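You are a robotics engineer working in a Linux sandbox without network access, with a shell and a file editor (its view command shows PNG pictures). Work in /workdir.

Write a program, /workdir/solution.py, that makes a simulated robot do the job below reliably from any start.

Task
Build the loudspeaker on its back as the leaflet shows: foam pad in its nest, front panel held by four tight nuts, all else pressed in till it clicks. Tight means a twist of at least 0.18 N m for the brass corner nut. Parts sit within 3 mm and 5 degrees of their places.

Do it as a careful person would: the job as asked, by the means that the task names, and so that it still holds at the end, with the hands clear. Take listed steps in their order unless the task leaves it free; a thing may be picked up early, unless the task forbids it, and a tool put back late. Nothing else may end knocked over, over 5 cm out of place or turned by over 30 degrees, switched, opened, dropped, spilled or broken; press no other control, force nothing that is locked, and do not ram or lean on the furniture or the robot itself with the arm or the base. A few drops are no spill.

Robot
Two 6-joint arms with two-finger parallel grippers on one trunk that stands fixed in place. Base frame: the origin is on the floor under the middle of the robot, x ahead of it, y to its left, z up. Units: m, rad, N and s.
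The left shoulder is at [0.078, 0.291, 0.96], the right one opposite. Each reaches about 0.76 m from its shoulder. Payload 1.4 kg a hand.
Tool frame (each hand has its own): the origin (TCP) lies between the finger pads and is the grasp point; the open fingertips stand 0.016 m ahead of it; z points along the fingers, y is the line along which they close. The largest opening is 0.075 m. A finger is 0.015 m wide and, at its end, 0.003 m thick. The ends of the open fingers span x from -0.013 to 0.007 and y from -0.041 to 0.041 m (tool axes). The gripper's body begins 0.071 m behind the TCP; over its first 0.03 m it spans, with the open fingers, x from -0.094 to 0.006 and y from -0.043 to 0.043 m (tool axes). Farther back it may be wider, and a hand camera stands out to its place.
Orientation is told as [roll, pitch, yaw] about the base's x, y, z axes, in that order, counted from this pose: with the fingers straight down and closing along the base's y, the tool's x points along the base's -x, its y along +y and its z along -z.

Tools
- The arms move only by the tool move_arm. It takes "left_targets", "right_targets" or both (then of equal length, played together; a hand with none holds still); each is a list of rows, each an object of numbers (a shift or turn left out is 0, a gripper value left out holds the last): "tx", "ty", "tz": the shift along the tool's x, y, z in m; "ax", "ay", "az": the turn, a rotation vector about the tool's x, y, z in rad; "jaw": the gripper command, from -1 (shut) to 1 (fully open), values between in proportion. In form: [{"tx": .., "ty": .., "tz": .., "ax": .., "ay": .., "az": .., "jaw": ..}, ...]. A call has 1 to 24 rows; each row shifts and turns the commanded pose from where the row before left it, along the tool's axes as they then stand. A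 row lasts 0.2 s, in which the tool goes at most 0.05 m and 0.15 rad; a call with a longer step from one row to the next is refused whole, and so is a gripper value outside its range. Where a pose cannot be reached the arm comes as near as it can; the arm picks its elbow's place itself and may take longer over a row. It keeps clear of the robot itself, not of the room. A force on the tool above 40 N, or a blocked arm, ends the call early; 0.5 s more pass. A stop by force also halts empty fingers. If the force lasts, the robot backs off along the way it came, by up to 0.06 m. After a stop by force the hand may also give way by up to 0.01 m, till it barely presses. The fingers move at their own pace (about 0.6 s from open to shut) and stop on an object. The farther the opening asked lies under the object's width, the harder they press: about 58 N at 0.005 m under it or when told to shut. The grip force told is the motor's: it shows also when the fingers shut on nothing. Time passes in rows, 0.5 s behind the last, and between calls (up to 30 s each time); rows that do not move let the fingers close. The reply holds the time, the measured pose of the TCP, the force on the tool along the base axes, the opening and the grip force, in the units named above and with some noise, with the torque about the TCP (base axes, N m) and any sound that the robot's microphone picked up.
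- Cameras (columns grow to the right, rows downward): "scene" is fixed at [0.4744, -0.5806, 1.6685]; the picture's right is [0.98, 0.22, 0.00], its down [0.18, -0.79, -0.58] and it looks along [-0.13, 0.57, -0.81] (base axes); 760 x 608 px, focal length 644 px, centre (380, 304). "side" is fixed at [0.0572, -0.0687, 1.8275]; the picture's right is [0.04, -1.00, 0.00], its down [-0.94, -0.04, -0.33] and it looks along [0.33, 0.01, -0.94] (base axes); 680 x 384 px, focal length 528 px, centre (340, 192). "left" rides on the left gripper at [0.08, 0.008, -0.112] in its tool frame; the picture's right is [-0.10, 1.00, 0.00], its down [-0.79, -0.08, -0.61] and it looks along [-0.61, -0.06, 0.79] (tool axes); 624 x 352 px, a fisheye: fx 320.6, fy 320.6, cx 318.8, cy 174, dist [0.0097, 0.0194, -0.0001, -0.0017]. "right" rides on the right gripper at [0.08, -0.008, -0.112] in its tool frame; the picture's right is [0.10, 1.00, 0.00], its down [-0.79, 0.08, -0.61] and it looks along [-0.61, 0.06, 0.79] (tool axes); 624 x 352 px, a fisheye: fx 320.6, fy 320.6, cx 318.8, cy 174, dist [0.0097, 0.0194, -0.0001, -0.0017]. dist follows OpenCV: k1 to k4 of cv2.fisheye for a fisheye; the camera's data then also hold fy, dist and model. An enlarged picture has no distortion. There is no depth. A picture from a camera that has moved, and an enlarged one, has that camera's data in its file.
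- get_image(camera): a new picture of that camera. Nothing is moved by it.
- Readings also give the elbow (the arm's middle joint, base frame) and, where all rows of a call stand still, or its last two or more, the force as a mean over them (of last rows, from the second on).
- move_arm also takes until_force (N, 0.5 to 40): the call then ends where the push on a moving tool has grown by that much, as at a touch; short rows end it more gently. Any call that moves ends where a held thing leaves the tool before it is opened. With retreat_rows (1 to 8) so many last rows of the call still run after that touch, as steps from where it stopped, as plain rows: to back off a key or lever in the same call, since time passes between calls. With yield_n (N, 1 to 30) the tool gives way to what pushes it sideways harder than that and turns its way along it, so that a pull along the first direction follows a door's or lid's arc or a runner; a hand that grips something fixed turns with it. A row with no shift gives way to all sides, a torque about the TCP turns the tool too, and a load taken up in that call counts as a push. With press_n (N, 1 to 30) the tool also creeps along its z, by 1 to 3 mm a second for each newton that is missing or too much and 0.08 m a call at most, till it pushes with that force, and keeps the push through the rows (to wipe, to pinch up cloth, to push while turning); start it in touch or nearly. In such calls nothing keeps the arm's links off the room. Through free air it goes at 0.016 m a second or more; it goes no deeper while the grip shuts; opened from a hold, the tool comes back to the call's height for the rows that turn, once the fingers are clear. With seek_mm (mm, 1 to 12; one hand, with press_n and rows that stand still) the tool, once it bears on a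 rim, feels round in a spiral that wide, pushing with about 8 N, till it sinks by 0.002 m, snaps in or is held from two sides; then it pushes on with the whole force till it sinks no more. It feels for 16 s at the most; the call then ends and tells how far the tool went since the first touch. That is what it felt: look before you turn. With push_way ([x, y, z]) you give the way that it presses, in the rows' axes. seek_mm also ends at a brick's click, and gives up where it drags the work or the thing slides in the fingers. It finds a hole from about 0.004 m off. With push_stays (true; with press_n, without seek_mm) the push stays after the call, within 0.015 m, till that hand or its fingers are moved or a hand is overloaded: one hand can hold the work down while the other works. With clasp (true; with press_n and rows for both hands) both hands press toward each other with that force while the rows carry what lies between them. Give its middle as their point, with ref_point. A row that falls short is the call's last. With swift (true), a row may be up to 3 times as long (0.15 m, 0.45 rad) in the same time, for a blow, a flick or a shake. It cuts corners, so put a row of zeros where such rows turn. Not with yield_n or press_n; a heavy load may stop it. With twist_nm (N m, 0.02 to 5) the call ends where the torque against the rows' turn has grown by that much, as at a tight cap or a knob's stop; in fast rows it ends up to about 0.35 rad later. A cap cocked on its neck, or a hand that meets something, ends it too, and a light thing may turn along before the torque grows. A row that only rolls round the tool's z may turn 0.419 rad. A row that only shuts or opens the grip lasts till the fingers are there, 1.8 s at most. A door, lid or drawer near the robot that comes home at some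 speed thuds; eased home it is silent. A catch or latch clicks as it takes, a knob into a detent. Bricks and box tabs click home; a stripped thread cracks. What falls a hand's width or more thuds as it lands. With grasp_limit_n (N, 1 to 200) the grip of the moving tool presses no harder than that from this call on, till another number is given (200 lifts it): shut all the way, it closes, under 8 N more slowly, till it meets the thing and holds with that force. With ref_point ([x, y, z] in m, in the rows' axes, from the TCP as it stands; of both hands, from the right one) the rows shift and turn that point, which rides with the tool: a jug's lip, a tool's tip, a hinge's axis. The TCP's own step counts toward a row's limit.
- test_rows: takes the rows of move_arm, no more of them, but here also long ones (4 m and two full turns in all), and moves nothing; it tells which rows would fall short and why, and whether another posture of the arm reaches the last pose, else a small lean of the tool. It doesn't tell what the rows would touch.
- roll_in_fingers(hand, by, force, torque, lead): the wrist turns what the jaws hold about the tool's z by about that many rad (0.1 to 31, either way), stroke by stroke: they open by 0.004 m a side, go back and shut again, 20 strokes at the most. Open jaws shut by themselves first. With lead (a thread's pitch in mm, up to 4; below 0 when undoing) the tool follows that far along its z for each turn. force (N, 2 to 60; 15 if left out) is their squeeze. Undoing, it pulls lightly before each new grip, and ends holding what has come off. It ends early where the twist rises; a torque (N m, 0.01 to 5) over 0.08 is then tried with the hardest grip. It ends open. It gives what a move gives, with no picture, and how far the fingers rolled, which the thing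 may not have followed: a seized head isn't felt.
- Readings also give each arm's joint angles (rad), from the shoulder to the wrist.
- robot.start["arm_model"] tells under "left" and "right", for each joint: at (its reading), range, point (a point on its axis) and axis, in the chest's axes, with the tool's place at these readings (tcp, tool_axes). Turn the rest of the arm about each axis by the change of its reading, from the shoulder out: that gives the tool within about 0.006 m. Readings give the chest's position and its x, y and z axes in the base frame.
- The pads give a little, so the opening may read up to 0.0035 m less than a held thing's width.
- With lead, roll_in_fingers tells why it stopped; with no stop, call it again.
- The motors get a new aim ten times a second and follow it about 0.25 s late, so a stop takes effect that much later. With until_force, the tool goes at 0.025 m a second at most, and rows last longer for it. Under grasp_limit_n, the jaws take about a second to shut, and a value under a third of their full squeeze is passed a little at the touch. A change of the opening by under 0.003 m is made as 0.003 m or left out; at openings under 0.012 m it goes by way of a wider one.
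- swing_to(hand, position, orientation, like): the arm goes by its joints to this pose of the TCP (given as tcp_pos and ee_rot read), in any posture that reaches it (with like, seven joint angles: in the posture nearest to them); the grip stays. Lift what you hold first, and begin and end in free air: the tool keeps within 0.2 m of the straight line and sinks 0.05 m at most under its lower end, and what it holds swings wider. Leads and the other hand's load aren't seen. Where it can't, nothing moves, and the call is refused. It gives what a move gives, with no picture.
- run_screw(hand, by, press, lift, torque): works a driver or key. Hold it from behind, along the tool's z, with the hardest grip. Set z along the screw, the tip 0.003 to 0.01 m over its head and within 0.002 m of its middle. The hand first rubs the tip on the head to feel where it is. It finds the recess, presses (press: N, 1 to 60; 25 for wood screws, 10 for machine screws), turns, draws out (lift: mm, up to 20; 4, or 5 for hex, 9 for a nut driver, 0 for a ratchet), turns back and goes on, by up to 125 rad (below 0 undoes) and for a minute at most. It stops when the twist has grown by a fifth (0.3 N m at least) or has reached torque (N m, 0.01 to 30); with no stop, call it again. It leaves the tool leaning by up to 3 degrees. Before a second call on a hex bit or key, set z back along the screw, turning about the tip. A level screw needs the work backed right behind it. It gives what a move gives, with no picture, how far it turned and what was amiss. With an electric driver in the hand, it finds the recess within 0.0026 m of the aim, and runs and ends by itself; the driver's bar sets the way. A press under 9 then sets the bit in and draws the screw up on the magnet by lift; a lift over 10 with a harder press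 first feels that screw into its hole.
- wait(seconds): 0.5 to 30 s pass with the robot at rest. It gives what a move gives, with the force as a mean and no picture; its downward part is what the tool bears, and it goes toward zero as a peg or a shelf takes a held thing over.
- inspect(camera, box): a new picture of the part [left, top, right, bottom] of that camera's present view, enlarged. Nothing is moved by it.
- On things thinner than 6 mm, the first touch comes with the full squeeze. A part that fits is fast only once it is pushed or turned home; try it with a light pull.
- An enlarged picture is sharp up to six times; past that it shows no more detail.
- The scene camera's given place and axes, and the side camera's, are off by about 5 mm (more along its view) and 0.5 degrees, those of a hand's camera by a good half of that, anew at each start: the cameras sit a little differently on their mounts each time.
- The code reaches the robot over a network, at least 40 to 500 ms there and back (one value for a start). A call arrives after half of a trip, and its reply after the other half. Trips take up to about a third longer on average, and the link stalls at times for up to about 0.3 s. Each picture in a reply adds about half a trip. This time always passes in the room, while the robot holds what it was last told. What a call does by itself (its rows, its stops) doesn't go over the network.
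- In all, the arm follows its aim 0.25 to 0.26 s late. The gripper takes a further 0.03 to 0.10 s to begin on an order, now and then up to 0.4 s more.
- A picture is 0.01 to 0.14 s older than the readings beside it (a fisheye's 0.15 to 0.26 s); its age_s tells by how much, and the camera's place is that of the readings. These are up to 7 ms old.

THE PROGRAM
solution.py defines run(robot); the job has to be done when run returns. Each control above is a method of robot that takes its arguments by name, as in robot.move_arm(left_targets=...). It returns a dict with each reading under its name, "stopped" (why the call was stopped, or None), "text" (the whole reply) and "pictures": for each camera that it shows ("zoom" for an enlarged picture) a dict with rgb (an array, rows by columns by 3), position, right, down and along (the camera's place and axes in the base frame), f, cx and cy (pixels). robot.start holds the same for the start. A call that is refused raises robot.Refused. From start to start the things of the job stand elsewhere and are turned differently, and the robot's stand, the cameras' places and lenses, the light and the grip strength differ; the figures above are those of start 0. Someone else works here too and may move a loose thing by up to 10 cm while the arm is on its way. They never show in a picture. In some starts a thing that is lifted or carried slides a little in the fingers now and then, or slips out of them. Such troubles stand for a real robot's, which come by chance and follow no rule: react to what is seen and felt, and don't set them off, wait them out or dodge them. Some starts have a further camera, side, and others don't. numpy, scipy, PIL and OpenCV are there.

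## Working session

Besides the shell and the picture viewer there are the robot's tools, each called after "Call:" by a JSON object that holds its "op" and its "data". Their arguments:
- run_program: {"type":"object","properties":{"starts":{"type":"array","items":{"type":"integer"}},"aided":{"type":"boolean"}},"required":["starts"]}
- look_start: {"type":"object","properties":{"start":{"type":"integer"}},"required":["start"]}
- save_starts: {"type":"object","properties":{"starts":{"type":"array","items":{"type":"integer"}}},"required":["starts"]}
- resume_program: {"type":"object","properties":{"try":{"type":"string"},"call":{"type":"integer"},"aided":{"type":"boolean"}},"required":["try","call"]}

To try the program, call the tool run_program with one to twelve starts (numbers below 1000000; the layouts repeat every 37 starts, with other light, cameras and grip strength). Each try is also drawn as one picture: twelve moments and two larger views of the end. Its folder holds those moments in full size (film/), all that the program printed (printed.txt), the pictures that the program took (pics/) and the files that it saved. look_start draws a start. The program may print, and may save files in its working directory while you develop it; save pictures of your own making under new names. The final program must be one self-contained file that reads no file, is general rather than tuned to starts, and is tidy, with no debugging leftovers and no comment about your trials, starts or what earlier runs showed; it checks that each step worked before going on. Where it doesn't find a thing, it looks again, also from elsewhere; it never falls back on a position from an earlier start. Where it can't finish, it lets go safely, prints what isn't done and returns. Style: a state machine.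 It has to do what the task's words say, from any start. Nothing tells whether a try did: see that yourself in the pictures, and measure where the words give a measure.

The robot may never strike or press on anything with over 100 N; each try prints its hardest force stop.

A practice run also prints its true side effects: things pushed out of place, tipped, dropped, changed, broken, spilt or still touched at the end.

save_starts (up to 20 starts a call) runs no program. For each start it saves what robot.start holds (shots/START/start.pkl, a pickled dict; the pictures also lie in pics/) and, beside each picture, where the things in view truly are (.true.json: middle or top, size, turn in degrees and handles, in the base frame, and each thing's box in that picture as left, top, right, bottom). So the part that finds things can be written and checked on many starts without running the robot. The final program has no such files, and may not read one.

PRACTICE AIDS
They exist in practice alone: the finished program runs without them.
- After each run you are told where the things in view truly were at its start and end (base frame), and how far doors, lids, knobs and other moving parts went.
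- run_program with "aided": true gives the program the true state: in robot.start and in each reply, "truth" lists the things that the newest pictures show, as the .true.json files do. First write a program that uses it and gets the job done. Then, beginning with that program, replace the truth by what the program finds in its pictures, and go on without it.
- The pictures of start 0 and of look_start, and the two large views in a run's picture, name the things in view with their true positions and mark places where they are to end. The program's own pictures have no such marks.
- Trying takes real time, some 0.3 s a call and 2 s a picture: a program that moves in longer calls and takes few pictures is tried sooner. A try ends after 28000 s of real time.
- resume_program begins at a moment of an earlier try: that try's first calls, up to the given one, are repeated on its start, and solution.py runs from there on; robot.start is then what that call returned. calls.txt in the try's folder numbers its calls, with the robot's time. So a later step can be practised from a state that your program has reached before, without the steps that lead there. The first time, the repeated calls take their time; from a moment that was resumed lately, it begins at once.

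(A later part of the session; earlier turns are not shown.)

View /workdir/runs/058_start196/film.png

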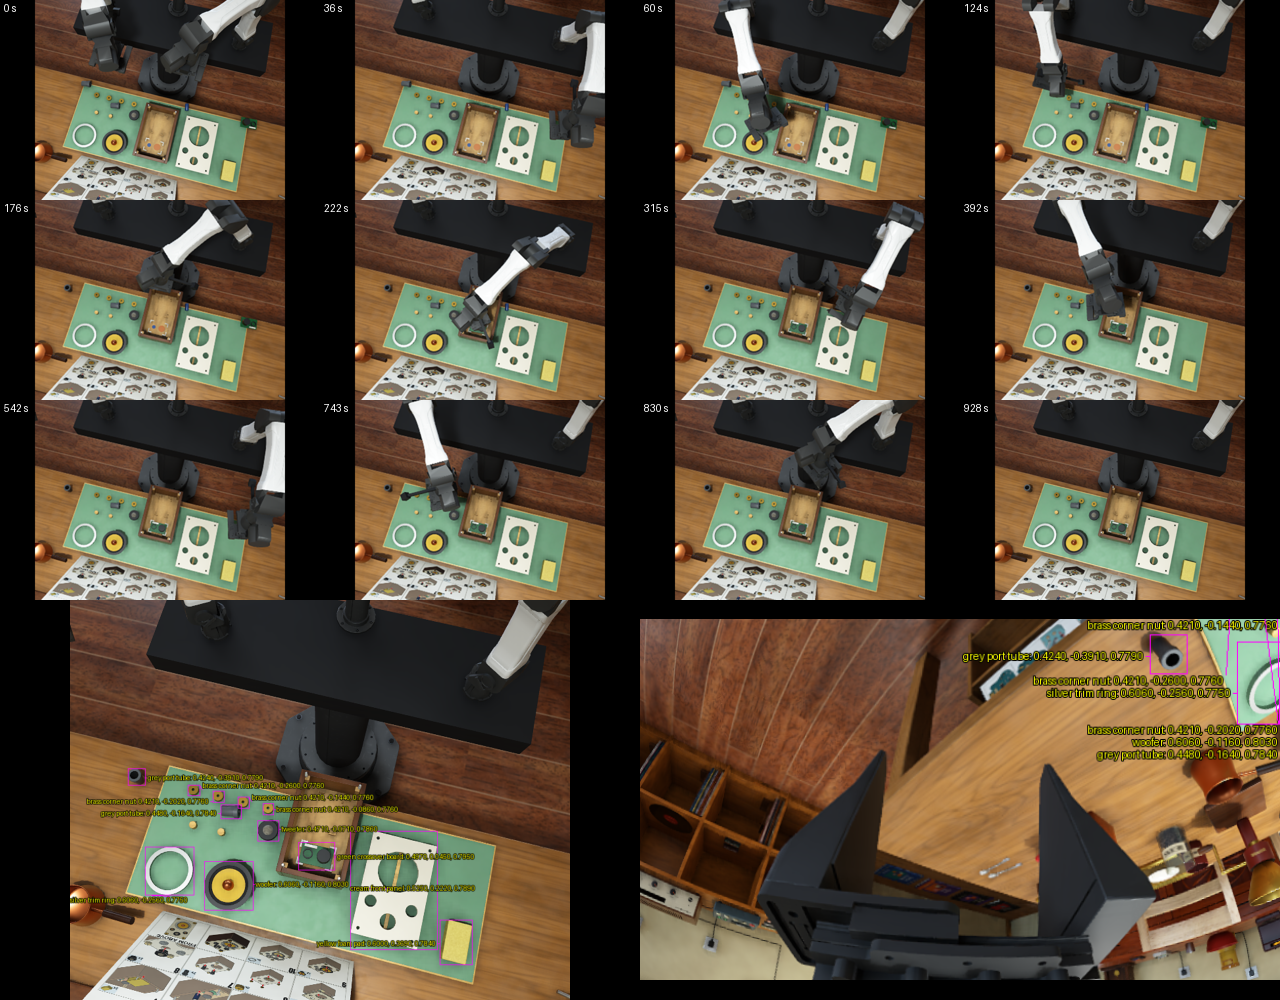

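View /workdir/runs/058_start197/film.png

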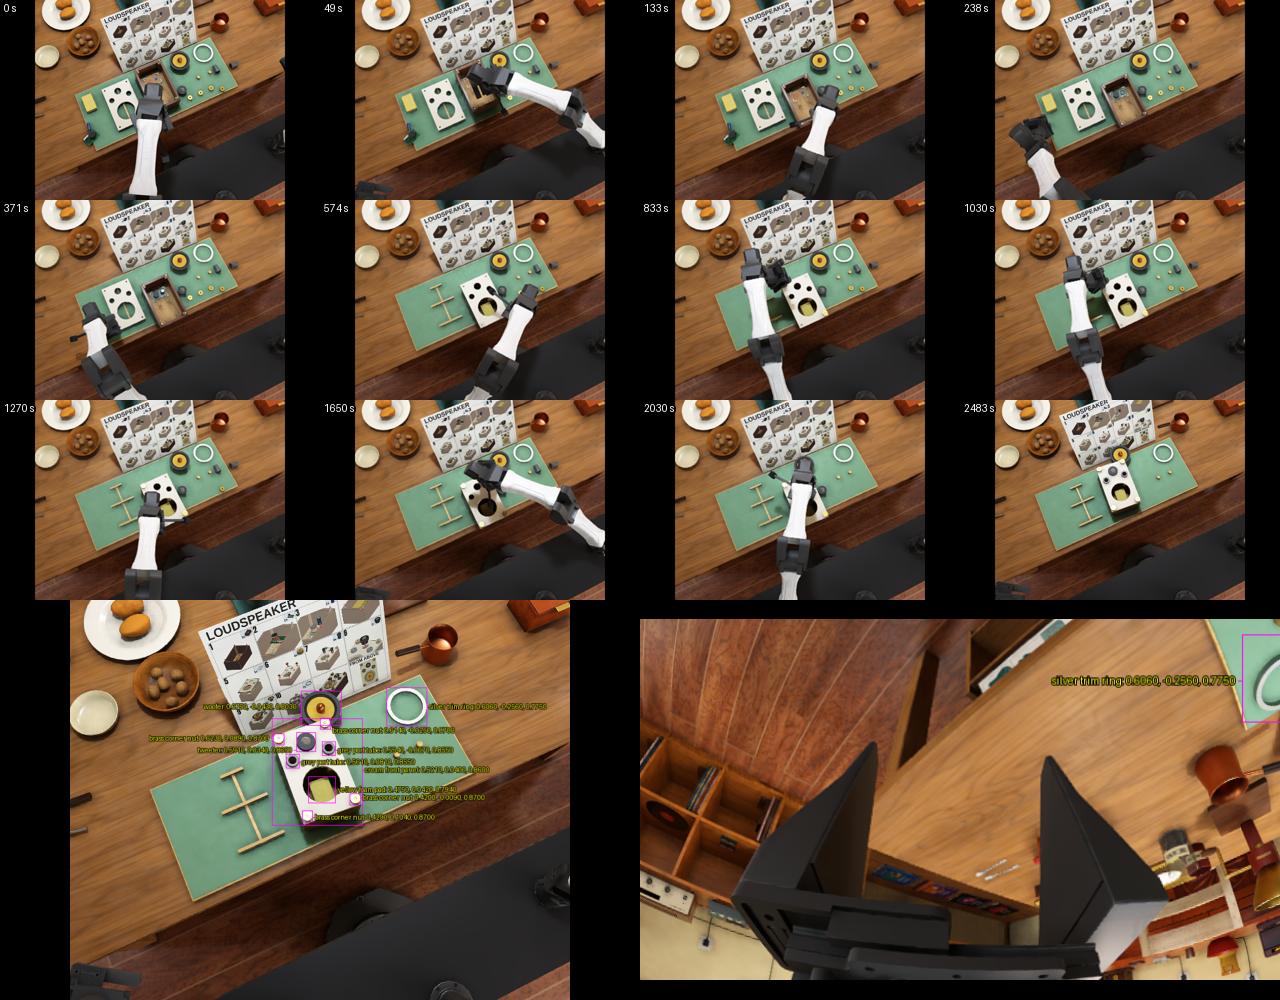

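```bash
cd /workdir; cat src/70_builder.py
```

```text
# ---------------------------------------------------------------- the state machine

State = Enum("State", "SURVEY CHOOSE SLIDE SEARCH LOOK PLAN PICK SET_DOWN INSERT CHECK PRESS STANCE SCREW TIGHTEN "
                      "RECOVER FINISH DONE")
MAX_TROUBLES, MAX_STATES = 14, 200
PRESS_FORCES = (4, 9, 15, 21, 27, 32)
RUNNING_GRIP, SEATING_TWIST, TIGHT_TWIST = 14, 0.15, 0.42
BRINK, MAX_SWERVE = 0.125, 16 * DEG
FREE_THREAD, PITCH, NUT_STIFFNESS = 0.006, 0.001, 2.5


class Step:
    """A step of the leaflet, and how it has gone so far."""

    def __init__(self, name, seat):
        self.name, self.seat = name, shift(np.array(seat) * MM)
        self.troubles = self.states = self.slides = self.searches = self.presses = self.deliveries = 0
        self.strokes = self.false_stops = 0
        self.last_seen, self.stroke, self.at_seat, self.unconfirmed = None, None, False, False


class Builder:
    """Each state is a method that does one thing, checks it and returns the next state."""

    def __init__(self, robot):
        self.bench, self.steps = Bench(robot), [Step(*step) for step in LEAFLET]
        self.thing = self.move = self.trouble = None
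        self.final = self.aside = self.surveyed = False
        self.state, self.rescues = None, 0

    @property
    def scene(self):
        return self.bench.scene

    @property
    def step(self):
        return self.steps[0]

    @property
    def seat(self):
        return self.scene.cabinet.T @ self.step.seat

    @property
    def height(self):
        """How far the part is above its seat."""
        return (self.thing.T - self.seat)[2, 3]

    @property
    def off_axis(self):
        return np.linalg.norm((self.thing.middle - self.seat[:3, 3])[:2])

    @property
    def clicked(self):
        return self.thing.kind.clicks and self.step.at_seat and self.bench.link.latched

    def run(self, state=State.SURVEY):
        while state is not State.DONE:
            try:
                state = self.enter(state)
            except Exception as trouble:
                self.trouble, state = trouble, State.RECOVER
                self.step.troubles += 1

    def enter(self, state):
        if self.steps:
            self.step.states += 1
            if self.step.states > MAX_STATES or self.step.troubles > MAX_TROUBLES:
                state = State.FINISH
        if state is not State.RECOVER:
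            self.state = state
        return getattr(self, state.name.lower())()

    def survey(self):
        """Finds the board, learns where the hands truly are, and finds the parts."""
        self.bench.find_board()
        views = self.bench.calibrate()
        self.bench.find_trunk(views)
        self.bench.take_stock(views + self.bench.tiles(), [step.name for step in self.steps])
        self.surveyed = True
        return State.CHOOSE

    def choose(self):
        """Takes up the leaflet's next step with the handiest part for it; first stands up a tube that could roll off."""
        if not self.steps:
            return State.FINISH
        for thing in self.scene.loose("tube"):
            if self.rescues < 3 and thing.T[2, 2] < 0.9 and (thing.middle - self.scene.board[:3, 3])[0] < -BRINK:
                self.rescues += 1
                return self.put_aside(thing)
        if self.step.slides < 3 and self.slide_wanted().any():
            blockers = in_the_way(self.scene, self.slide_wanted())
            if not blockers:
                return State.SLIDE
            if self.step.name in ("nut", "woofer"):
                self.step.slides += 1
                return self.put_aside(blockers[0])
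        things = self.scene.loose(self.step.name)
        if not things:
            return State.SEARCH
        self.thing = min(things, key=lambda thing: thing.failures + np.linalg.norm(thing.middle - self.seat[:3, 3]))
        self.aside = False
        return State.LOOK

    def put_aside(self, thing):
        self.thing, self.aside = thing, True
        return State.LOOK

    def slide_wanted(self):
        """The cabinet is drawn near for the fine work, and goes back while a finger still fits into the woofer's hole.

        It gives way to a part that cannot be taken from before it.
        """
        scene, along, least = self.scene, self.scene.cabinet.T[:3, 0], 0.03
        goal = scene.board[:3, 3] if self.step.name == "woofer" else berth(scene, self.bench.arms)
        if any(thing.failures and scene.hemmed_in(thing) for thing in scene.loose(self.step.name)):
            goal, least = moved(scene.board, 0.03 * X), 0.012
        length = along @ (goal - scene.cabinet.T[:3, 3])
        return along * length * (abs(length) > least and self.step.name != "ring")

    def slide(self):
        """Sets the fingers astride the cabinet's near end and drags it along."""
        bench, scene, move, planned = self.bench, self.scene, self.slide_wanted(), self.scene.cabinet.T
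        self.step.slides += 1
        arm, stand, slack = plan_slide(scene, bench.arms, move)
        bench.travel(arm, shift(0, 0, PICK_LIFT) @ stand.T, stand.opening)
        T = bench.sight_cabinet(arm, stand.T[:3, 3]) @ inv(planned) @ stand.T
        arm.arrive(T)
        start, way, end, force = scene.cabinet.T, unit(move), slack + np.linalg.norm(move), 2.0
        riders = [thing for thing in scene.things if scene.aboard(thing)]
        for length in np.r_[np.arange(slack, end, 0.008), end, end]:
            force = arm.haul(shift(length * way) @ T, way, force)
            gone = way * max((arm.T - T)[:3, 3] @ way - slack, 0)
            scene.move_assembly(shift(gone) @ start)
        for thing in riders:
            thing.T = shift(gone) @ thing.T
        arm.relax()
        arm.glide(shift(gone) @ T, pace=0.3)
        arm.rise(PICK_LIFT)
        bench.sight_cabinet(arm, arm.T[:3, 3])
        return State.CHOOSE

    def search(self):
        """Looks what has gone where: round the place of the last trouble, and next time all over the table."""
        bench, step = self.bench, self.step
        step.searches += 1
        if step.last_seen is not None and step.searches % 3:
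            views = bench.views_round(step.last_seen)
        else:
            views = [view for arm in bench.arms for view in bench.outlooks(arm)]
            step.troubles += 2
            if step.searches > 4:
                bench.mirages.clear()
        step.last_seen = None
        bench.take_stock(views + bench.tiles(), [step.name for step in self.steps])
        return State.CHOOSE

    def look(self):
        """Finds how the part lies; of the capacitor also which end is the silver one."""
        bench, thing = self.bench, self.thing
        bench.review_cabinet()
        doubtful = thing.misses > 2 or thing.failures > 5
        if doubtful or not (bench.examine(thing) or bench.examine(thing, unit(Z + np.cross(Z, bench.arm.T[:3, 0])))):
            self.scene.things.remove(thing)
            bench.mirages.append((thing.kind, thing.middle))
            self.step.last_seen = thing.middle
            return State.SEARCH
        if thing.kind.name == "capacitor":
            near = thing.T[:3, 2] * np.sign(thing.T[:3, 2] @ (bench.arm.chain.base - thing.middle))
            for end in (near, -near):
                if abs(thing.up) < 0.7:
                    with suppress(NoWay):
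                        bench.sight_resting(bench.face(thing, unit(end + 0.5 * Z)), thing)
        on_stud = thing.kind.name == self.step.name == "nut" and self.off_axis < 0.004 and self.height < FREE_THREAD + 0.003
        return State.STANCE if on_stud and self.scene.panel.seated else State.PLAN

    def plan(self):
        """Plans the part's next move. If there is none, another part is tried, or a neighbour is put aside."""
        thing = self.thing
        self.step.deliveries, self.step.presses, self.step.at_seat = 0, 0, False
        if thing.up < 0:
            thing.flip()
        sunk = (self.scene.dropped(thing.kind, thing.T) - thing.T)[2, 3]
        thing.T = shift(0, 0, sunk * (0 < sunk < 0.004)) @ thing.T
        try:
            self.move, self.final = plan_move(self.scene, self.bench.arms, thing, None if self.aside else self.seat)
        except NoWay as trouble:
            thing.failures += 1
            self.trouble, self.step.troubles = trouble, self.step.troubles + 1
            near = [other for other in self.scene.things if not other.seated and other.failures < thing.failures
                    and other is not self.scene.panel and np.linalg.norm(other.middle - thing.middle) < other.kind.reach + 0.07]
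            if self.aside or not near or any(other.failures < thing.failures for other in self.scene.loose(self.step.name)):
                return State.CHOOSE
            return self.put_aside(min(near, key=lambda other: np.linalg.norm(other.middle - thing.middle)))
        return State.PICK

    def pick(self):
        """Looks once more from just above the part, grips it and lifts it."""
        bench, thing, move, planned = self.bench, self.thing, self.move, self.thing.T
        arm, kind = move.arm, thing.kind
        bench.travel(arm, shift(0, 0, PICK_LIFT) @ move.pick.T, move.pick.opening)
        self.step.unconfirmed = not bench.sight_resting(arm, thing) and not self.step.unconfirmed
        T = bench.goal = thing.T @ inv(planned) @ move.pick.T
        change = gap(move.pick.T, T)
        if self.step.unconfirmed:
            thing.misses += 1
            return State.LOOK
        if np.linalg.norm(change[:3]) > 0.005 or np.linalg.norm(change[3:]) > 10 * DEG or thing.up < 0:
            return State.PLAN
        arm.glide(shift(0, 0, 0.012) @ T)
        arm.arrive(T)
        for within in (0.0012, 0.0022):
            arm.trim(np.zeros(3), T[:3, 3], within, tries=3)
        arm.set_opening(0, grasp_limit_n=kind.grip)
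        if not move.width - (0.022 if kind.soft else 0.005) < arm.opening < move.width + 0.007:
            thing.misses += 1
            raise Lost(f"the fingers missed the {kind.name}")
        thing.T = pinched(thing, move.G, arm.T)
        if not kind.soft:
            bench.sight_resting(arm, thing, tilt=0.02)
        arm.held, arm.H, arm.calibration.load = thing, inv(arm.T) @ thing.T, kind.weight
        arm.rise(PICK_LIFT)
        self.check_hold()
        return State.INSERT if self.final else State.SET_DOWN

    def check_hold(self):
        if self.move.arm.opening < 0.5 * self.move.width:
            raise Trouble(f"the {self.thing.kind.name} has slipped out of the fingers")

    def hand_for(self, T):
        """The hand's pose, near to the planned one, that puts the held part at T or, if it hangs askew, nearly so."""
        kind, H, planned = self.thing.kind, self.move.arm.H, self.move.place.T
        if kind.turns:
            return min(T @ kind.spins() @ inv(H), key=lambda hand: np.linalg.norm(gap(hand, planned)[3:]))
        swerve = rotvec(swing((planned @ H)[:3, 2], T[:3, 2]))
        R = turn(unit(swerve) * min(np.linalg.norm(swerve), MAX_SWERVE)) @ planned[:3, :3]
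        return pose(R, moved(T, kind.middle) - R @ moved(H, kind.middle))

    def let_go(self):
        arm = self.move.arm
        arm.calibration.load = 0.0
        arm.relax()
        self.thing.T, arm.held = arm.T @ arm.H, None
        arm.set_opening(self.move.place.opening, grasp_limit_n=200)
        arm.rise(0.03)

    def set_down(self):
        """Puts the part down, to take it anew or to have it out of the way."""
        arm, kind, place = self.move.arm, self.thing.kind, self.move.place.T @ inv(self.move.G)
        self.bench.travel(arm, shift(0, 0, 0.02) @ self.hand_for(place))
        self.check_hold()
        self.bench.sight_held(arm)
        arm.glide(shift(0, 0, 0.005) @ self.hand_for(place))
        arm.glide(shift(0, 0, -0.002) @ self.hand_for(place), pace=0.15, free=False)
        for _ in range(2):
            height = (moved(arm.T @ arm.H, kind.middle) - moved(place, kind.middle))[2]
            if height > 0.0015:
                arm.lower(arm.H[:3, 3], height + 0.001)
        if height > 0.004:
            arm.barred.append(self.bench.goal)
        self.let_go()
        self.thing.T = shift(0, 0, (moved(place, kind.middle) - self.thing.middle)[2]) @ self.thing.T
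        self.thing.relays += 1
        self.thing.failures += self.thing.relays > 4
        return State.CHOOSE if self.aside else State.LOOK

    def insert(self):
        """Lines the held part up with its seat by sight, works it in and presses it home."""
        bench, step, kind, arm = self.bench, self.step, self.thing.kind, self.move.arm
        step.deliveries += 1
        bench.travel(arm, self.hand_for(shift(0, 0, kind.entry + kind.hover) @ self.seat))
        self.check_hold()
        seat = self.sight_seat(arm)
        if kind.name == "nut":
            step.seat = bench.sight_stud(arm, step.seat)
        arm.glide(self.hand_for(shift(0, 0, kind.entry + 0.004) @ seat), pace=0.3)
        seat, step.at_seat, bench.link.latched = self.sight_seat(arm), True, False
        if tilt_of(self.hand_for(seat) @ arm.H) > 2 * DEG:
            raise Askew(f"the {kind.name} has turned in the fingers")
        (self.peck_in if kind.reach < 0.02 else self.rub_in)(arm, seat)
        if kind.name == "nut":
            arm.lower(arm.H[:3, 3], 0.004)
        else:
            self.send_home(arm, seat)
        self.let_go()
        return State.STANCE if kind.name == "nut" else State.CHECK

    def rub_in(self, arm, seat):
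        """Sets a large part down on the rim of its seat, and rubs it in."""
        kind, tip = self.thing.kind, arm.H[:3, 3]
        arm.trim(tip, seat[:3, 3] + kind.entry * Z, 0.0005, self.hand_for(seat)[:3, :3] if kind.turns else None, (0.002, 0.006))
        arm.lower(tip, moved(arm.T, tip)[2] - seat[2, 3] - max(kind.entry - 0.0045, -0.0005))
        self.work_in(seat, max(kind.entry - 0.0035, 0.0035 if kind.short else 0.002), 24)

    def peck_in(self, arm, seat):
        """Sets a small part down on its seat, sees how far off it is, and sets it down anew till it drops in."""
        kind, tip, entry = self.thing.kind, arm.H[:3, 3], self.thing.kind.entry
        q, move, sight = arm.q, seat[:3, 3] + entry * Z - moved(arm.T, tip), unit(seat[:3, 3] - moved(arm.T, arm.eye))
        doubts = np.array([unit(np.cross(Z, sight)), unit(sight * [1, 1, 0]) / max(-sight[2], 0.4)])
        doubts *= 0.0003 if kind.name == "nut" else 0.0009
        unseen, heights = 0, [-0.0011 if kind.name == "nut" else 0.0]
        for count in range(7 if kind.name == "tube" else 14):
            q = q + arm.fine_step(tip, move, None)[0]
            arm.touch_down(q, tip)
            off, seen = self.bench.sight_landing(arm, self.step.seat[:3, 3] + entry * Z)
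            if np.linalg.norm((moved(arm.T, tip) - seat[:3, 3])[:2]) > 0.008:
                break
            looks_sunk = kind.name != "nut" or off[:2] @ sight[:2] * sight[2] > 0.0015 * (1 - sight[2] ** 2)
            if off[2] < min(max(heights[-3:]) - 0.0022, -0.0028 if looks_sunk else -0.005):
                return
            heights.append(off[2])
            unseen = 0 if seen else unseen + 1
            if unseen > 1 and kind.name == "nut":
                raise Askew("the nut has turned in the fingers")
            wish = np.sqrt(max(count - 2, 0) / 2) * np.array([np.cos(2.4 * count), np.sin(2.4 * count)]) @ doubts
            move = (wish - off) * [1, 1, 0]
            move = unit(move) * (min(0.7 * np.linalg.norm(move), 0.002) if count else min(np.linalg.norm(move), 0.004))
        raise Trouble(f"the {kind.name} does not go in")

    def send_home(self, arm, seat):
        kind = self.thing.kind
        arm.glide(self.hand_for(shift(0, 0, kind.short) @ seat), pace=0.15, free=False)
        if kind.soft:
            self.shuffle(arm, seat)
        self.work_in(seat, kind.short + 0.0025, 12)
        if not kind.short:
            self.bear_on(arm, arm.H[:3, 3], PRESS_FORCES if kind.clicks else (3,))

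    def shuffle(self, arm, seat):
        """Slides a part that can tip in the fingers to and fro along its nest, so that neither end stays on the rim."""
        tip = arm.H[:3, 3]
        for x in (3, 6, 0, -3, -6, 0):
            arm.rub(tip, (moved(seat, X * x * MM) - moved(arm.T, tip)) * [1, 1, 0], 0.0, 2, 1.5)

    def sight_seat(self, arm):
        if arm.held:
            self.bench.sight_held(arm)
        return self.bench.sight_cabinet(arm, self.seat[:3, 3]) @ self.step.seat

    def work_in(self, seat, height, rubs):
        """Rubs the held part to and fro over its seat, in a widening spiral, till it has sunk to that height."""
        arm, kind, tip, drag = self.move.arm, self.thing.kind, self.move.arm.H[:3, 3], 0.2
        for count in range(rubs):
            here = moved(arm.T, tip)
            if here[2] - seat[2, 3] < height or self.clicked:
                return
            move = (seat[:3, 3] - here + turn(Z * 2.4 * count) @ X * 0.0005 * np.sqrt(count)) * [1, 1, 0]
            if np.linalg.norm(move) > 0.009:
                break
            move += 0.001 * unit(move)
            angle = gap(arm.T, self.hand_for(seat))[5] + 0.0004 / kind.reach * (count % 3 - 1) if kind.turns else None
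            force = 2 + kind.weight / 3 + count % 4 // 3 * 2
            arm.rub(tip, move, angle, force, drag * force)
            drag = np.clip(drag + 50 * (here + move - moved(arm.T, tip)) @ unit(move), 0, 0.8)
        raise Trouble(f"the {kind.name} does not go in")

    def bear_on(self, arm, point, forces):
        """Pushes down harder and harder, till the part clicks or the hand slides off."""
        start = moved(arm.T, point)
        for force in forces:
            if self.clicked or np.linalg.norm(moved(arm.T, point) - start) > 0.007 + self.thing.kind.short + 0.0007 * force:
                break
            arm.push(point, force)
        arm.relax()

    def check(self):
        """A click tells that the part is home; without one, it is looked at."""
        bench, thing, kind = self.bench, self.thing, self.thing.kind
        if self.clicked:
            return self.done()
        if kind.soft:
            there, seat = bench.sight_in_depth(thing, self.step.seat), self.seat
        else:
            arm = bench.face(thing)
            seat = self.seat if thing is self.scene.panel else self.sight_seat(arm)
            there = bench.sight_resting(arm, thing, lift=0.003, tilt=0.03, perhaps=seat)
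        if not there:
            return State.LOOK
        aside, above = np.linalg.norm((thing.middle - moved(seat, kind.middle))[:2]), thing.T[2, 3] - seat[2, 3]
        turned = min(np.linalg.norm(gap(T, thing.T)[3:]) for T in seat @ kind.spins()) if kind.turns else tilt_of(thing.T)
        if not kind.clicks and aside < 0.0055 and above < 0.0025 and turned < 4 * DEG and tilt_of(thing.T) < 0.003 / kind.reach:
            return self.done()
        near = aside < (0.004 if kind.clicks else 0.007) and above < kind.entry + 0.002 and turned < 15 * DEG
        return State.PRESS if kind.press and near and thing.up >= 0 and self.step.presses < 3 else State.PLAN

    def press(self):
        """Presses the part home with the fingertips."""
        thing, kind, before = self.thing, self.thing.kind, self.thing.T
        self.step.presses += 1
        arm, T = plan_press(self.scene, self.bench.arms, thing)
        self.bench.travel(arm, shift(0, 0, 0.015) @ T, kind.press.opening)
        if not self.bench.sight_resting(arm, thing) and self.step.presses > 2:
            return State.LOOK
        T = shift((thing.T - before)[:3, 3]) @ T
        arm.arrive(shift(0, 0, 0.004) @ T)
        arm.trim(FINGERTIP, moved(T, FINGERTIP), 0.0008, above=(0.002, 0.004), tries=3)
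        arm.glide(shift(0, 0, min(self.seat[2, 3] - thing.T[2, 3], 0)) @ T, pace=0.15, free=False)
        self.bear_on(arm, FINGERTIP, PRESS_FORCES if kind.clicks else (3, 6))
        arm.rise(0.03)
        return State.CHECK

    def done(self):
        self.thing.T, self.thing.seated = self.seat, True
        self.steps.pop(0)
        return State.CHOOSE

    def put_nut(self, height):
        self.thing.T = shift(0, 0, height) @ self.seat

    def sight_nut(self, arm):
        """Where the nut's seat is as this arm sees it, and how high the nut stands above it if it can be made out."""
        nut, height, view = self.thing, self.height, arm.look("normal", at=self.thing.middle)
        seat = self.bench.sight_cabinet(arm, self.seat[:3, 3], view) @ self.step.seat
        self.put_nut(height)
        found = refine([view], nut.kind, shift(0, 0, height) @ seat, self.scene.parts(nut), 0.0005, 0.003)
        return seat[:3, 3], (found.T - seat)[2, 3] if found.score > SEEN else None

    def stance(self):
        """Plans the strokes on a nut, and tries one over it to see how the hand's place errs with its heading."""
        nut, step, sightings = self.thing, self.step, []
        self.put_nut(max(self.height, 0))
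        stroke = plan_stroke(self.scene, self.bench.arms, nut, self.seat)
        for heading in (stroke.last, stroke.middle, stroke.first):
            self.bench.travel(stroke.arm, on_nut(stroke, nut.T[:3, 3] + 0.01 * Z, heading), NUT_OPENING)
            sightings.append(self.sight_nut(stroke.arm))
        seats, heights = np.array([seat for seat, _ in sightings]), [height for _, height in sightings if height is not None]
        if heights:
            self.put_nut(np.median(heights))
        elif not step.strokes:
            raise Lost("the nut is not on its stud")
        step.stroke = stroke._replace(seat=self.seat[:3, 3], drift=seats - seats[-1])
        return State.SCREW if self.height < FREE_THREAD + 0.003 or step.strokes > 3 else State.PLAN

    def to_nut(self, heading):
        """Has the open fingers stand round the nut at a heading."""
        stroke = self.step.stroke
        T = on_nut(stroke, self.seat[:3, 3] + max(self.height, 0) * Z, heading)
        miss = gap(stroke.arm.T, T)
        if np.linalg.norm(miss[:3]) > 0.009 or np.linalg.norm(miss[3:]) > 0.2:
            self.bench.travel(stroke.arm, shift(0, 0, 0.008) @ T, NUT_OPENING)
            stroke.arm.arrive(T)

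    def grip_nut(self, base, heading, grip):
        nut, arm = self.thing, self.step.stroke.arm
        for within in (0.0012, 0.0018):
            arm.trim(np.zeros(3), on_nut(self.step.stroke, base, heading)[:3, 3], within, tries=3)
        arm.set_opening(0.013, grasp_limit_n=grip)
        nut.misses = 0 if 0.017 < arm.opening < 0.026 else nut.misses + 1
        if nut.misses:
            raise (Trouble if nut.misses == 1 else Lost)("the fingers missed the nut")

    def off_nut(self, arm):
        arm.relax()
        arm.set_opening(NUT_OPENING)
        arm.rise(0.022)

    def screw(self):
        """Runs the nut down by one stroke with a light grip, and feels whether it bears on the panel."""
        step, stroke, arm, height = self.step, self.step.stroke, self.step.stroke.arm, self.height
        self.to_nut(stroke.first)
        base = self.sight_seat(arm)[:3, 3] + max(height, 0) * Z
        self.put_nut(height)
        if np.linalg.norm(self.seat[:3, 3] - stroke.seat) > 0.005:
            return State.STANCE
        self.grip_nut(base, stroke.first, RUNNING_GRIP)
        twist = SEATING_TWIST + 0.04 * step.false_stops
        try:
            arm.play(arm.sweep(nut_arc(stroke, base, stroke.first, stroke.last), push=2 if height > 0.004 else 0.5),
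                     pace=2.5, swift=True, twist_nm=twist)
            bears = arm.torque[2] > twist or height < -0.0007
        except OutOfReach:
            raise
        except Stopped:
            bears = True
        heading = heading_of(arm.T, stroke.middle)
        self.put_nut(height - (stroke.first - heading) / (2 * np.pi) * PITCH)
        step.strokes += 1
        if bears:
            self.off_nut(arm)
            return State.TIGHTEN
        back = arm.sweep(nut_arc(stroke, base, heading, stroke.first, hop=0.004))
        arm.play([arm.q + arm.lead(STILL)] + back, rest=2, pace=2.5, opening=NUT_OPENING, swift=True)
        return State.SCREW

    def tighten(self):
        """Turns the nut on in small steps with the full grip, till it stands the twist."""
        stroke, arm = self.step.stroke, self.step.stroke.arm
        heading, twist = min(stroke.first, stroke.middle + 50 * DEG), 0.0
        self.step.false_stops += 1
        self.to_nut(heading)
        seat, height = self.sight_nut(arm)
        self.put_nut(max(self.height if height is None else height, 0))
        if height is not None and height > 0.0035:
            return State.SCREW
        base = seat - drift_at(stroke, heading)
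        self.grip_nut(base, heading, 200)
        grip = inv(on_nut(stroke, base, heading)) @ arm.T
        tight = TIGHT_TWIST - 0.02 * np.clip(self.step.false_stops - 5, 0, 4)
        while twist < tight and heading > stroke.last:
            step = np.clip((tight + 0.05 - twist) / NUT_STIFFNESS, 2 * DEG, 10 * DEG)
            arm.play(arm.sweep(on_nut(stroke, base, heading - step * np.array([0, 1])) @ grip)[1:], rest=2, pace=0.6)
            heading, twist = heading - step, arm.torque[2]
        holds = twist >= tight and arm.opening > 0.017
        self.off_nut(arm)
        return self.done() if holds else State.TIGHTEN if twist > SEATING_TWIST else State.SCREW

    def recover(self):
        """Backs the hand off after a trouble, and finds the state to go on from."""
        bench, arm, trouble, step = self.bench, self.bench.arm, self.trouble, self.step
        print(f"{step.name}: {trouble}")
        arm.read(bench.link("wait", seconds=1))
        if isinstance(trouble, OutOfReach):
            arm.barred.append(bench.goal)
        if arm.held:
            arm.set_opening(0)
        if arm.held and (self.clicked or arm.opening < 0.5 * self.move.width):
            arm.held.T = self.scene.dropped(arm.held.kind, arm.T @ arm.H)
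            arm.held, arm.calibration.load = None, 0.0
        arm.relax()
        if not arm.held:
            arm.set_opening(arm.opening + 0.012, grasp_limit_n=200)
        arm.rise(0.03)
        if not self.surveyed:
            step.troubles += 3
            return State.SURVEY
        if arm.held:
            if not self.final or step.deliveries > 2 or isinstance(trouble, (OutOfReach, Askew)):
                self.move, self.final = self.move._replace(place=self.move.pick), False
            return State.INSERT if self.final else State.SET_DOWN
        if self.thing not in self.scene.things or self.thing.seated:
            return State.CHOOSE
        if step.at_seat and self.off_axis < 0.005 and not isinstance(trouble, Lost):
            return State.STANCE if step.name == "nut" else State.CHECK
        if self.state in (State.LOOK, State.PICK, State.SET_DOWN) and isinstance(trouble, (Stopped, Lost)):
            step.last_seen = self.thing.middle
            return State.SEARCH
        return State.LOOK

    def finish(self):
        """Lets go of what is still held, takes the hands clear and tells what is not done."""
        for arm in self.bench.arms:
            with suppress(Exception):
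                if arm.held:
                    self.move = self.move._replace(place=self.move.pick)
                    self.set_down()
            with suppress(Exception):
                self.bench.park(arm)
        if self.steps:
            print(f"Not done: {', '.join(step.name for step in self.steps)} ({self.trouble})")
        else:
            print("The loudspeaker is built.")
        return State.DONE
```

```bash
cd /workdir; cat src/60_plan.py
```

```text
# ---------------------------------------------------------------- planning

SPARE_OPENINGS, ASKEW = ((0.022, 0), (0.011, 0.6), (0.004, 5)), np.arange(-21, 22, 7) * DEG
REGRASP_COST, PICK_LIFT = 4.0, 0.042
Stand = namedtuple("Stand", "T opening")
Move = namedtuple("Move", "cost arm G width pick place")
Stroke = namedtuple("Stroke", "arm seat lean bank first middle last drift", defaults=(0, 0, 0, np.zeros((3, 3))))


def awkwardness(arm, relief, poses, opening, lift, floor=0.0015):
    """What it costs to have the hand at each pose: infinite where it cannot be, or cannot come straight down."""
    cost = np.full(len(poses), np.inf)
    allowed = poses[:, 2, 2] < -0.45
    for T in arm.barred:
        allowed &= ((np.linalg.norm((poses - T)[:, :3, 3], axis=1) > 0.05)
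                    | (np.linalg.norm((poses - T)[:, :3, :3], axis=(1, 2)) > 0.5))
    index = np.flatnonzero(allowed)
    if len(index):
        room = np.minimum(*(arm.calibration.rough_joints(shift(0, 0, up) @ poses[index])[1] for up in (0, lift)))
        index, room = index[room > 0.04], room[room > 0.04]
    if len(index):
        clear, above = relief.clearance(poses[index], hand_points(opening))
        lean = np.arccos(np.minimum(-poses[index, 2, 2], 1))
        blind = relief.clearance(poses[index], np.linspace(arm.eye, FINGERTIP, 20)[6:-3])[0] < 0.002
        cost[index] = np.where((clear > 0.0018) & (above > floor),
                               (0.005 / np.maximum(clear, 1e-4)) ** 2 + 0.1 / room + (lean / 0.6) ** 2 + 5 * blind, np.inf)
    return cost


def stands(arm, relief, kind, grasps, T, lift, askew=(0,)):
    """For each grasp of a part at T: the least cost, with the hand's pose and opening at that cost.

    The hand may stand askew to the part by one of these angles; the pads then turn the part as they shut.
    """
    pads = T @ kind.spins()[None] @ grasps.G[:, None] @ shift(PAD)
    poses = np.hstack([pose(turn(Z * angle) @ pads[..., :3, :3], pads[..., :3, 3]) for angle in askew]) @ shift(-PAD)
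    cost, opening = np.full(poses.shape[:2], np.inf), np.zeros(poses.shape[:2])
    skew = np.hypot(poses[..., 2, 1], np.repeat(askew, pads.shape[1]))
    for width in np.unique(grasps.width):
        for spare, extra in SPARE_OPENINGS[:3 if relief.leeway else 2]:
            rows = (grasps.width == width)[:, None] & (skew < 0.4) & (cost > 1.5)
            wide = min(width + spare, MAX_OPENING)
            now = awkwardness(arm, relief, poses[rows], wide, lift) + extra + (skew[rows] / 0.3) ** 2
            opening[rows] = np.where(now < cost[rows], wide, opening[rows])
            cost[rows] = np.minimum(now, cost[rows])
    best = np.arange(len(cost)), cost.argmin(1)
    return cost[best], poses[best], opening[best]


def route(arm, relief, goal, points):
    """Three legs of joint aims that lead to the goal: up, across and down, as low as is safe."""
    ends = arm.q, goal
    heights = [arm.calibration.true(q, STILL)[2, 3] for q in ends]
    for level in np.arange(min(heights), 1.14, 0.015):
        rises = [max(level - z, 0) for z in heights]
        tops = [arm.lifted(q, rise) for q, rise in zip(ends, rises)]
        line = np.linspace(*tops, 3 + int(np.abs(tops[1] - tops[0]).max() / 0.04))
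        poses = np.array([arm.calibration.true(q, STILL) for q in line]) @ arm.grip_frame
        clear, above = relief.clearance(poses, points)
        far = np.linalg.norm(poses[-1, :3, 3] - poses[0, :3, 3]) + 0.1 * np.abs(tops[1] - tops[0]).max()
        if clear.min() > np.clip(0.25 * far, 0.004, 0.018) and above.min() > np.clip(0.6 * far, 0.004, 0.07):
            up, down = ([arm.lifted(q, rise * part) for part in (0, 0.25, 0.5, 0.75, 1)] if rise else []
                        for q, rise in zip(ends, rises))
            return up[1:], [tops[1]], down[-2::-1]
    raise Trouble("no free way for the hand")


def viewpoint(scene, arms, point, far=1.0, facing=None):
    """An arm and a pose from which its camera shows a point well; with `facing`, from about that side."""
    R = leaning(*(grid(range(0, 360, 15), range(-10, 46, 9))[:, :2].T * DEG))
    poses = np.vstack([pose(R, point - R @ np.array(place) * far * MM)
                       for place in ((0, 0, 55), (15, 0, 80), (30, 0, 115), (30, 0, 160))])
    relief, blockers, options = scene.relief(), [scene.cabinet.part, scene.panel.part, scene.trunk], []
    for arm in arms:
        eyes = poses[:, :3, :3] @ arm.eye + poses[:, :3, 3]
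        towards = unit(eyes - point)
        cost = (awkwardness(arm, relief, poses, MAX_OPENING, 0, 0.048) + 25 * np.linalg.norm(eyes - point, axis=1)
                + np.linalg.norm(arm.chain.base - point) + (-4 * towards[:, 2] if facing is None else -9 * towards @ facing))
        index = np.flatnonzero(np.isfinite(cost))
        index = index[relief.clearance(poses[index], hand_points(MAX_OPENING))[0] > 0.012]
        for i in index[np.argsort(cost[index])][:150]:
            hidden = 1 - clear_of(eyes[i], point + 0.018 * around(6), [], blockers).mean()
            options.append((cost[i] + 12 * hidden, arm, poses[i]))
    if not options:
        raise NoWay("no place to look from")
    return min(options, key=lambda option: option[0])[1:]


def free_spots(scene, relief, arms, kind):
    """Level places with room to set a part down, a few handy ones for each arm and for both."""
    spots = moved(scene.board, grid(range(-130, 131, 10), range(-440, 451, 10)) * MM)
    spots[:, 2] = scene.ground(spots, scene.cabinet.kind)
    rings = np.vstack([r * around(12) for r in np.arange(0, 0.075, 0.008)])
    points = spots[:, None] + rings
    level = (np.abs(relief.height(points, 1) - spots[:, 2:]) < 0.002) & (points[..., 0] > scene.board[0, 3] - 0.155)
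    free = np.where(level, 0.08, np.linalg.norm(rings, axis=1)).min(1)
    roomy = free > np.abs(kind.corners[:, :2]).max(0).min() + 0.008
    spots, free = spots[roomy], free[roomy]
    reach = np.array([np.linalg.norm((spots - arm.chain.base)[:, :2], axis=1) for arm in arms])
    chosen = []
    for worth in [free - 0.4 * np.abs(r - 0.33) for r in reach for _ in range(2)] + [0.5 * free - reach.max(0)] * 3:
        for other in chosen:
            worth = np.where(np.linalg.norm(spots - other, axis=1) < 0.04, -np.inf, worth)
        if len(worth) and np.isfinite(worth.max()):
            chosen.append(spots[worth.argmax()])
    return chosen + [moved(scene.panel.T, np.array([40, 0, FACE - RIM]) * MM)] * (kind.name in ("crossover", "foam"))


def restings(scene, relief, kind, spots, tilts):
    """The poses in which a part has room on the spots, upright or with one of the tilts."""
    yaws = spin(np.arange(8) * 45 * DEG)
    poses = list(yaws[:8 // kind.turns] if kind.turns else yaws[:1])
    for tilt in tilts:
        T = pose(turn(tilt)) @ shift(-kind.middle)
        poses += list(yaws @ shift(-Z * moved(T, kind.corners)[:, 2].min()) @ T)
    placed = [(shift(spot) @ T, moved(T, kind.skin) + spot, spot[2]) for spot in spots for T in poses]
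    return [T for T, skin, z in placed if relief.height(skin, 3).max() < z + 0.002 < scene.ground(skin, kind).min() + 0.004]


def plan_move(scene, arms, thing, seat):
    """The first move of the cheapest way to bring a part to its seat, and whether that move ends there.

    The part is set down in between if need be. Without a seat it is only put out of the way; after a fall, set upright.
    The more often no way has been found, the less room the hand asks for where it takes the part.
    """
    kind, relief, crowded = thing.kind, scene.relief(thing), scene.relief()
    grasps, tilts = kind.grasps, [Y * kind.lying] * bool(kind.lying)
    if kind.tumbles and tilt_of(thing.T) > 50 * DEG:
        nearly_upright = 20 * DEG * np.unique(np.sign(kind.tumbles), axis=0)
        grasps, tilts, seat, crowded = kind.righting, [*kind.tumbles, *nearly_upright], None, scene.relief(thing)

    def table(T, up=PICK_LIFT, relief=relief, askew=(0,)):
        return [stands(arm, relief, kind, grasps, T, up, askew) for arm in arms]

    def best(a, b):
        options = []
        for arm, here, there in zip(arms, a, b):
            cost = here[0] + there[0] + grasps.cost
            g = cost.argmin()
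            options.append(Move(cost[g], arm, grasps.G[g], grasps.width[g],
                                Stand(here[1][g], here[2][g]), Stand(there[1][g], there[2][g])))
        return min(options, key=lambda move: move.cost)

    crowded.leeway = np.clip(0.001 * (thing.failures - 1), 0, 0.003)
    start = table(thing.T, relief=crowded, askew=ASKEW if thing.failures and kind.lying else (0,))
    total, first, final = np.inf, None, True
    if seat is not None:
        goal = table(shift(0, 0, kind.short) @ seat, kind.entry - kind.short + kind.hover)
        first = best(start, goal)
        total = first.cost
    if total > 3 * REGRASP_COST:
        places = restings(scene, relief, kind, free_spots(scene, crowded if seat is None else relief, arms, kind), tilts)
        places = [T for T in places if np.abs(moved(T, kind.axes) - moved(thing.T, kind.axes)).max() > 0.012]
        upright = [T for T in places if T[2, 2] > 0.9]
        stops = [table(T) for T in upright]
        onward = [REGRASP_COST + (8 * tilt_of(T) if seat is None else best(stop, goal).cost) for T, stop in zip(upright, stops)]
        for attempt in range(4):
            for stop, rest in zip(stops, onward):
                move = best(start, stop)
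                if move.cost + rest < total:
                    total, first, final = move.cost + rest, move, False
            if total < (5 + 2 * attempt) * REGRASP_COST or attempt == 3:
                break
            between = stops + [table(T) for T in places if attempt == 1 and T[2, 2] < 0.9]
            onward = [min([best(stop, later).cost + rest + REGRASP_COST if later is not stop else rest
                           for later, rest in zip(stops, onward)], default=np.inf) for stop in between]
            stops = between
    if not np.isfinite(total):
        raise NoWay(f"no way to take the {kind.name} to its place")
    return first, final


def pinched(thing, G, hand):
    """The pose that a part takes when the pads shut on it at the grasp G: square between them, and in their middle."""
    T, across = thing.T, hand[:3, 1]
    if thing.kind.turns:
        own = min((T @ thing.kind.spins() @ G), key=lambda grasp: np.linalg.norm(gap(grasp, hand)[3:]))
    else:
        own = T @ spin(np.arctan2(*(T[:3, :3].T @ across)[1::-1]) - np.pi / 2) @ G
    angle = wrap(heading_of(hand, 0) - heading_of(own, 0))
    return shift(own[:3, 3] + across * (across @ (hand - own)[:3, 3])) @ spin(angle) @ shift(-own[:3, 3]) @ T


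def plan_press(scene, arms, thing):
    """An arm and the pose in which its fingertips stand on a part to press it home."""
    kind = thing.kind
    heading, lean = grid(range(0, 360, 10), range(0, 51, 5))[:, :2].T * DEG
    R, points = leaning(heading, lean), moved(thing.T, kind.press.point) + kind.press.ahead * leaning(heading, np.pi / 2)[..., 2]
    poses, relief = pose(R, points - R @ FINGERTIP), scene.relief(thing)
    costs = [awkwardness(arm, relief, poses, kind.press.opening, 0.02) for arm in arms]
    arm, cost = min(zip(arms, costs), key=lambda option: option[1].min())
    if not np.isfinite(cost.min()):
        raise Trouble(f"no way to press the {kind.name}")
    return arm, poses[cost.argmin()]


def berth(scene, arms):
    """The place for the cabinet from which its far studs are in easy reach."""
    studs = moved(scene.board, np.c_[STUDS, np.zeros(4)] * MM)
    reach = np.min([np.linalg.norm((studs - arm.chain.base)[:, :2], axis=1) for arm in arms], 0).max()
    return moved(scene.board, -X * np.clip(reach - 0.515, 0, 0.08))


def in_the_way(scene, move):
    """The loose parts that the cabinet would run into on a move along its length."""
    swept = inv(shift(move / 2) @ scene.cabinet.T)
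    half = np.array([0.112 + np.linalg.norm(move) / 2, 0.069])
    skins = {thing: moved(swept @ thing.T, thing.kind.skin) for thing in scene.things if not thing.seated}
    return [thing for thing, skin in skins.items() if skin[:, 2].min() < 0.005 and (np.abs(skin[:, :2]) < half).all(1).any()]


def plan_slide(scene, arms, move):
    """An arm, its stand astride the cabinet's near end, and the gap that the fingers leave there on each side."""
    x, z, width = (-94.5, FACE - 10, 31) if scene.panel.seated else (-104.7, RIM - 12, 10.4)
    grasps, cabinet, options = pinches([(x, 0, z)], (90, -90), range(-30, 31, 5), width), scene.cabinet, []
    for arm in arms:
        cost, poses, openings = stands(arm, scene.relief(), cabinet.kind, grasps, cabinet.T, PICK_LIFT)
        cost += awkwardness(arm, scene.relief(*scene.assembly), shift(move) @ poses, openings.max(), PICK_LIFT) + grasps.cost
        options.append((cost.min(), arm, Stand(poses[cost.argmin()], openings[cost.argmin()])))
    cost, arm, stand = min(options, key=lambda option: option[0])
    if not np.isfinite(cost):
        raise NoWay("no way to slide the cabinet")
    return arm, stand, (stand.opening - width * MM) / 2


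NUT_OPENING = 0.05


def drift_at(stroke, heading):
    """How much farther off the hand sees the nut at a heading than at the stroke's first."""
    return np.stack([np.interp(heading, (stroke.last, stroke.middle, stroke.first), axis) for axis in stroke.drift.T], -1)


def on_nut(stroke, base, heading):
    """The hand's pose at a nut whose underside has its middle at `base`."""
    R = leaning(heading, stroke.lean, stroke.bank)
    pad = np.array([np.interp(stroke.lean, (0, 0.7), (0, 1.5)), 0, 11]) * MM
    tips = FINGERTIP - pad + np.outer((1, -1), Y) * 0.014
    return pose(R, base + drift_at(stroke, heading) + Z * (0.003 - (R[..., 2, :] @ tips.T).min()) - R @ pad)


def nut_arc(stroke, base, first, last, hop=0.0):
    """Poses of the hand round a nut, one for each row, rising by `hop` in between."""
    parts = np.linspace(0, 1, 2 + int(abs(last - first) / np.interp(stroke.lean, (0, 0.6), (14 * DEG, 10 * DEG))))
    return shift(np.outer(hop * np.sin(np.pi * parts), Z)) @ on_nut(stroke, base, first + (last - first) * parts)


def plan_stroke(scene, arms, nut, seat):
    """The arm, the slant of the hand and the range of headings that turn a nut farthest at one go."""
    relief, options = scene.relief(nut), []
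    for arm in arms:
        towards = seat[:3, 3] - arm.chain.base
        headings = np.arctan2(towards[1], towards[0]) + np.arange(150, -151, -5) * DEG
        for lean, bank, _ in grid(range(0, 46, 5), (0, -10, 10)):
            stroke = Stroke(arm, seat[:3, 3], lean * DEG, bank * DEG)
            poses = on_nut(stroke, seat[:3, 3], headings)
            fine = np.isfinite(awkwardness(arm, relief, poses, NUT_OPENING, 0.015, 0))
            fine &= arm.calibration.rough_joints(poses)[1] > 0.1
            bounds = np.flatnonzero(np.diff(np.r_[0, fine, 0])).reshape(-1, 2)
            for first, end in bounds:
                span = min(headings[first] - headings[end - 1], 210 * DEG)
                middle = (headings[first] + headings[end - 1]) / 2
                options.append((span * (1 - lean / 130 - abs(bank) / 30),
                                stroke._replace(first=middle + span / 2, middle=middle, last=middle - span / 2)))
    worth, stroke = max(options, key=lambda option: option[0], default=(0, None))
    if worth < 10 * DEG:
        raise Trouble("no way to turn the nut")
    return stroke
```

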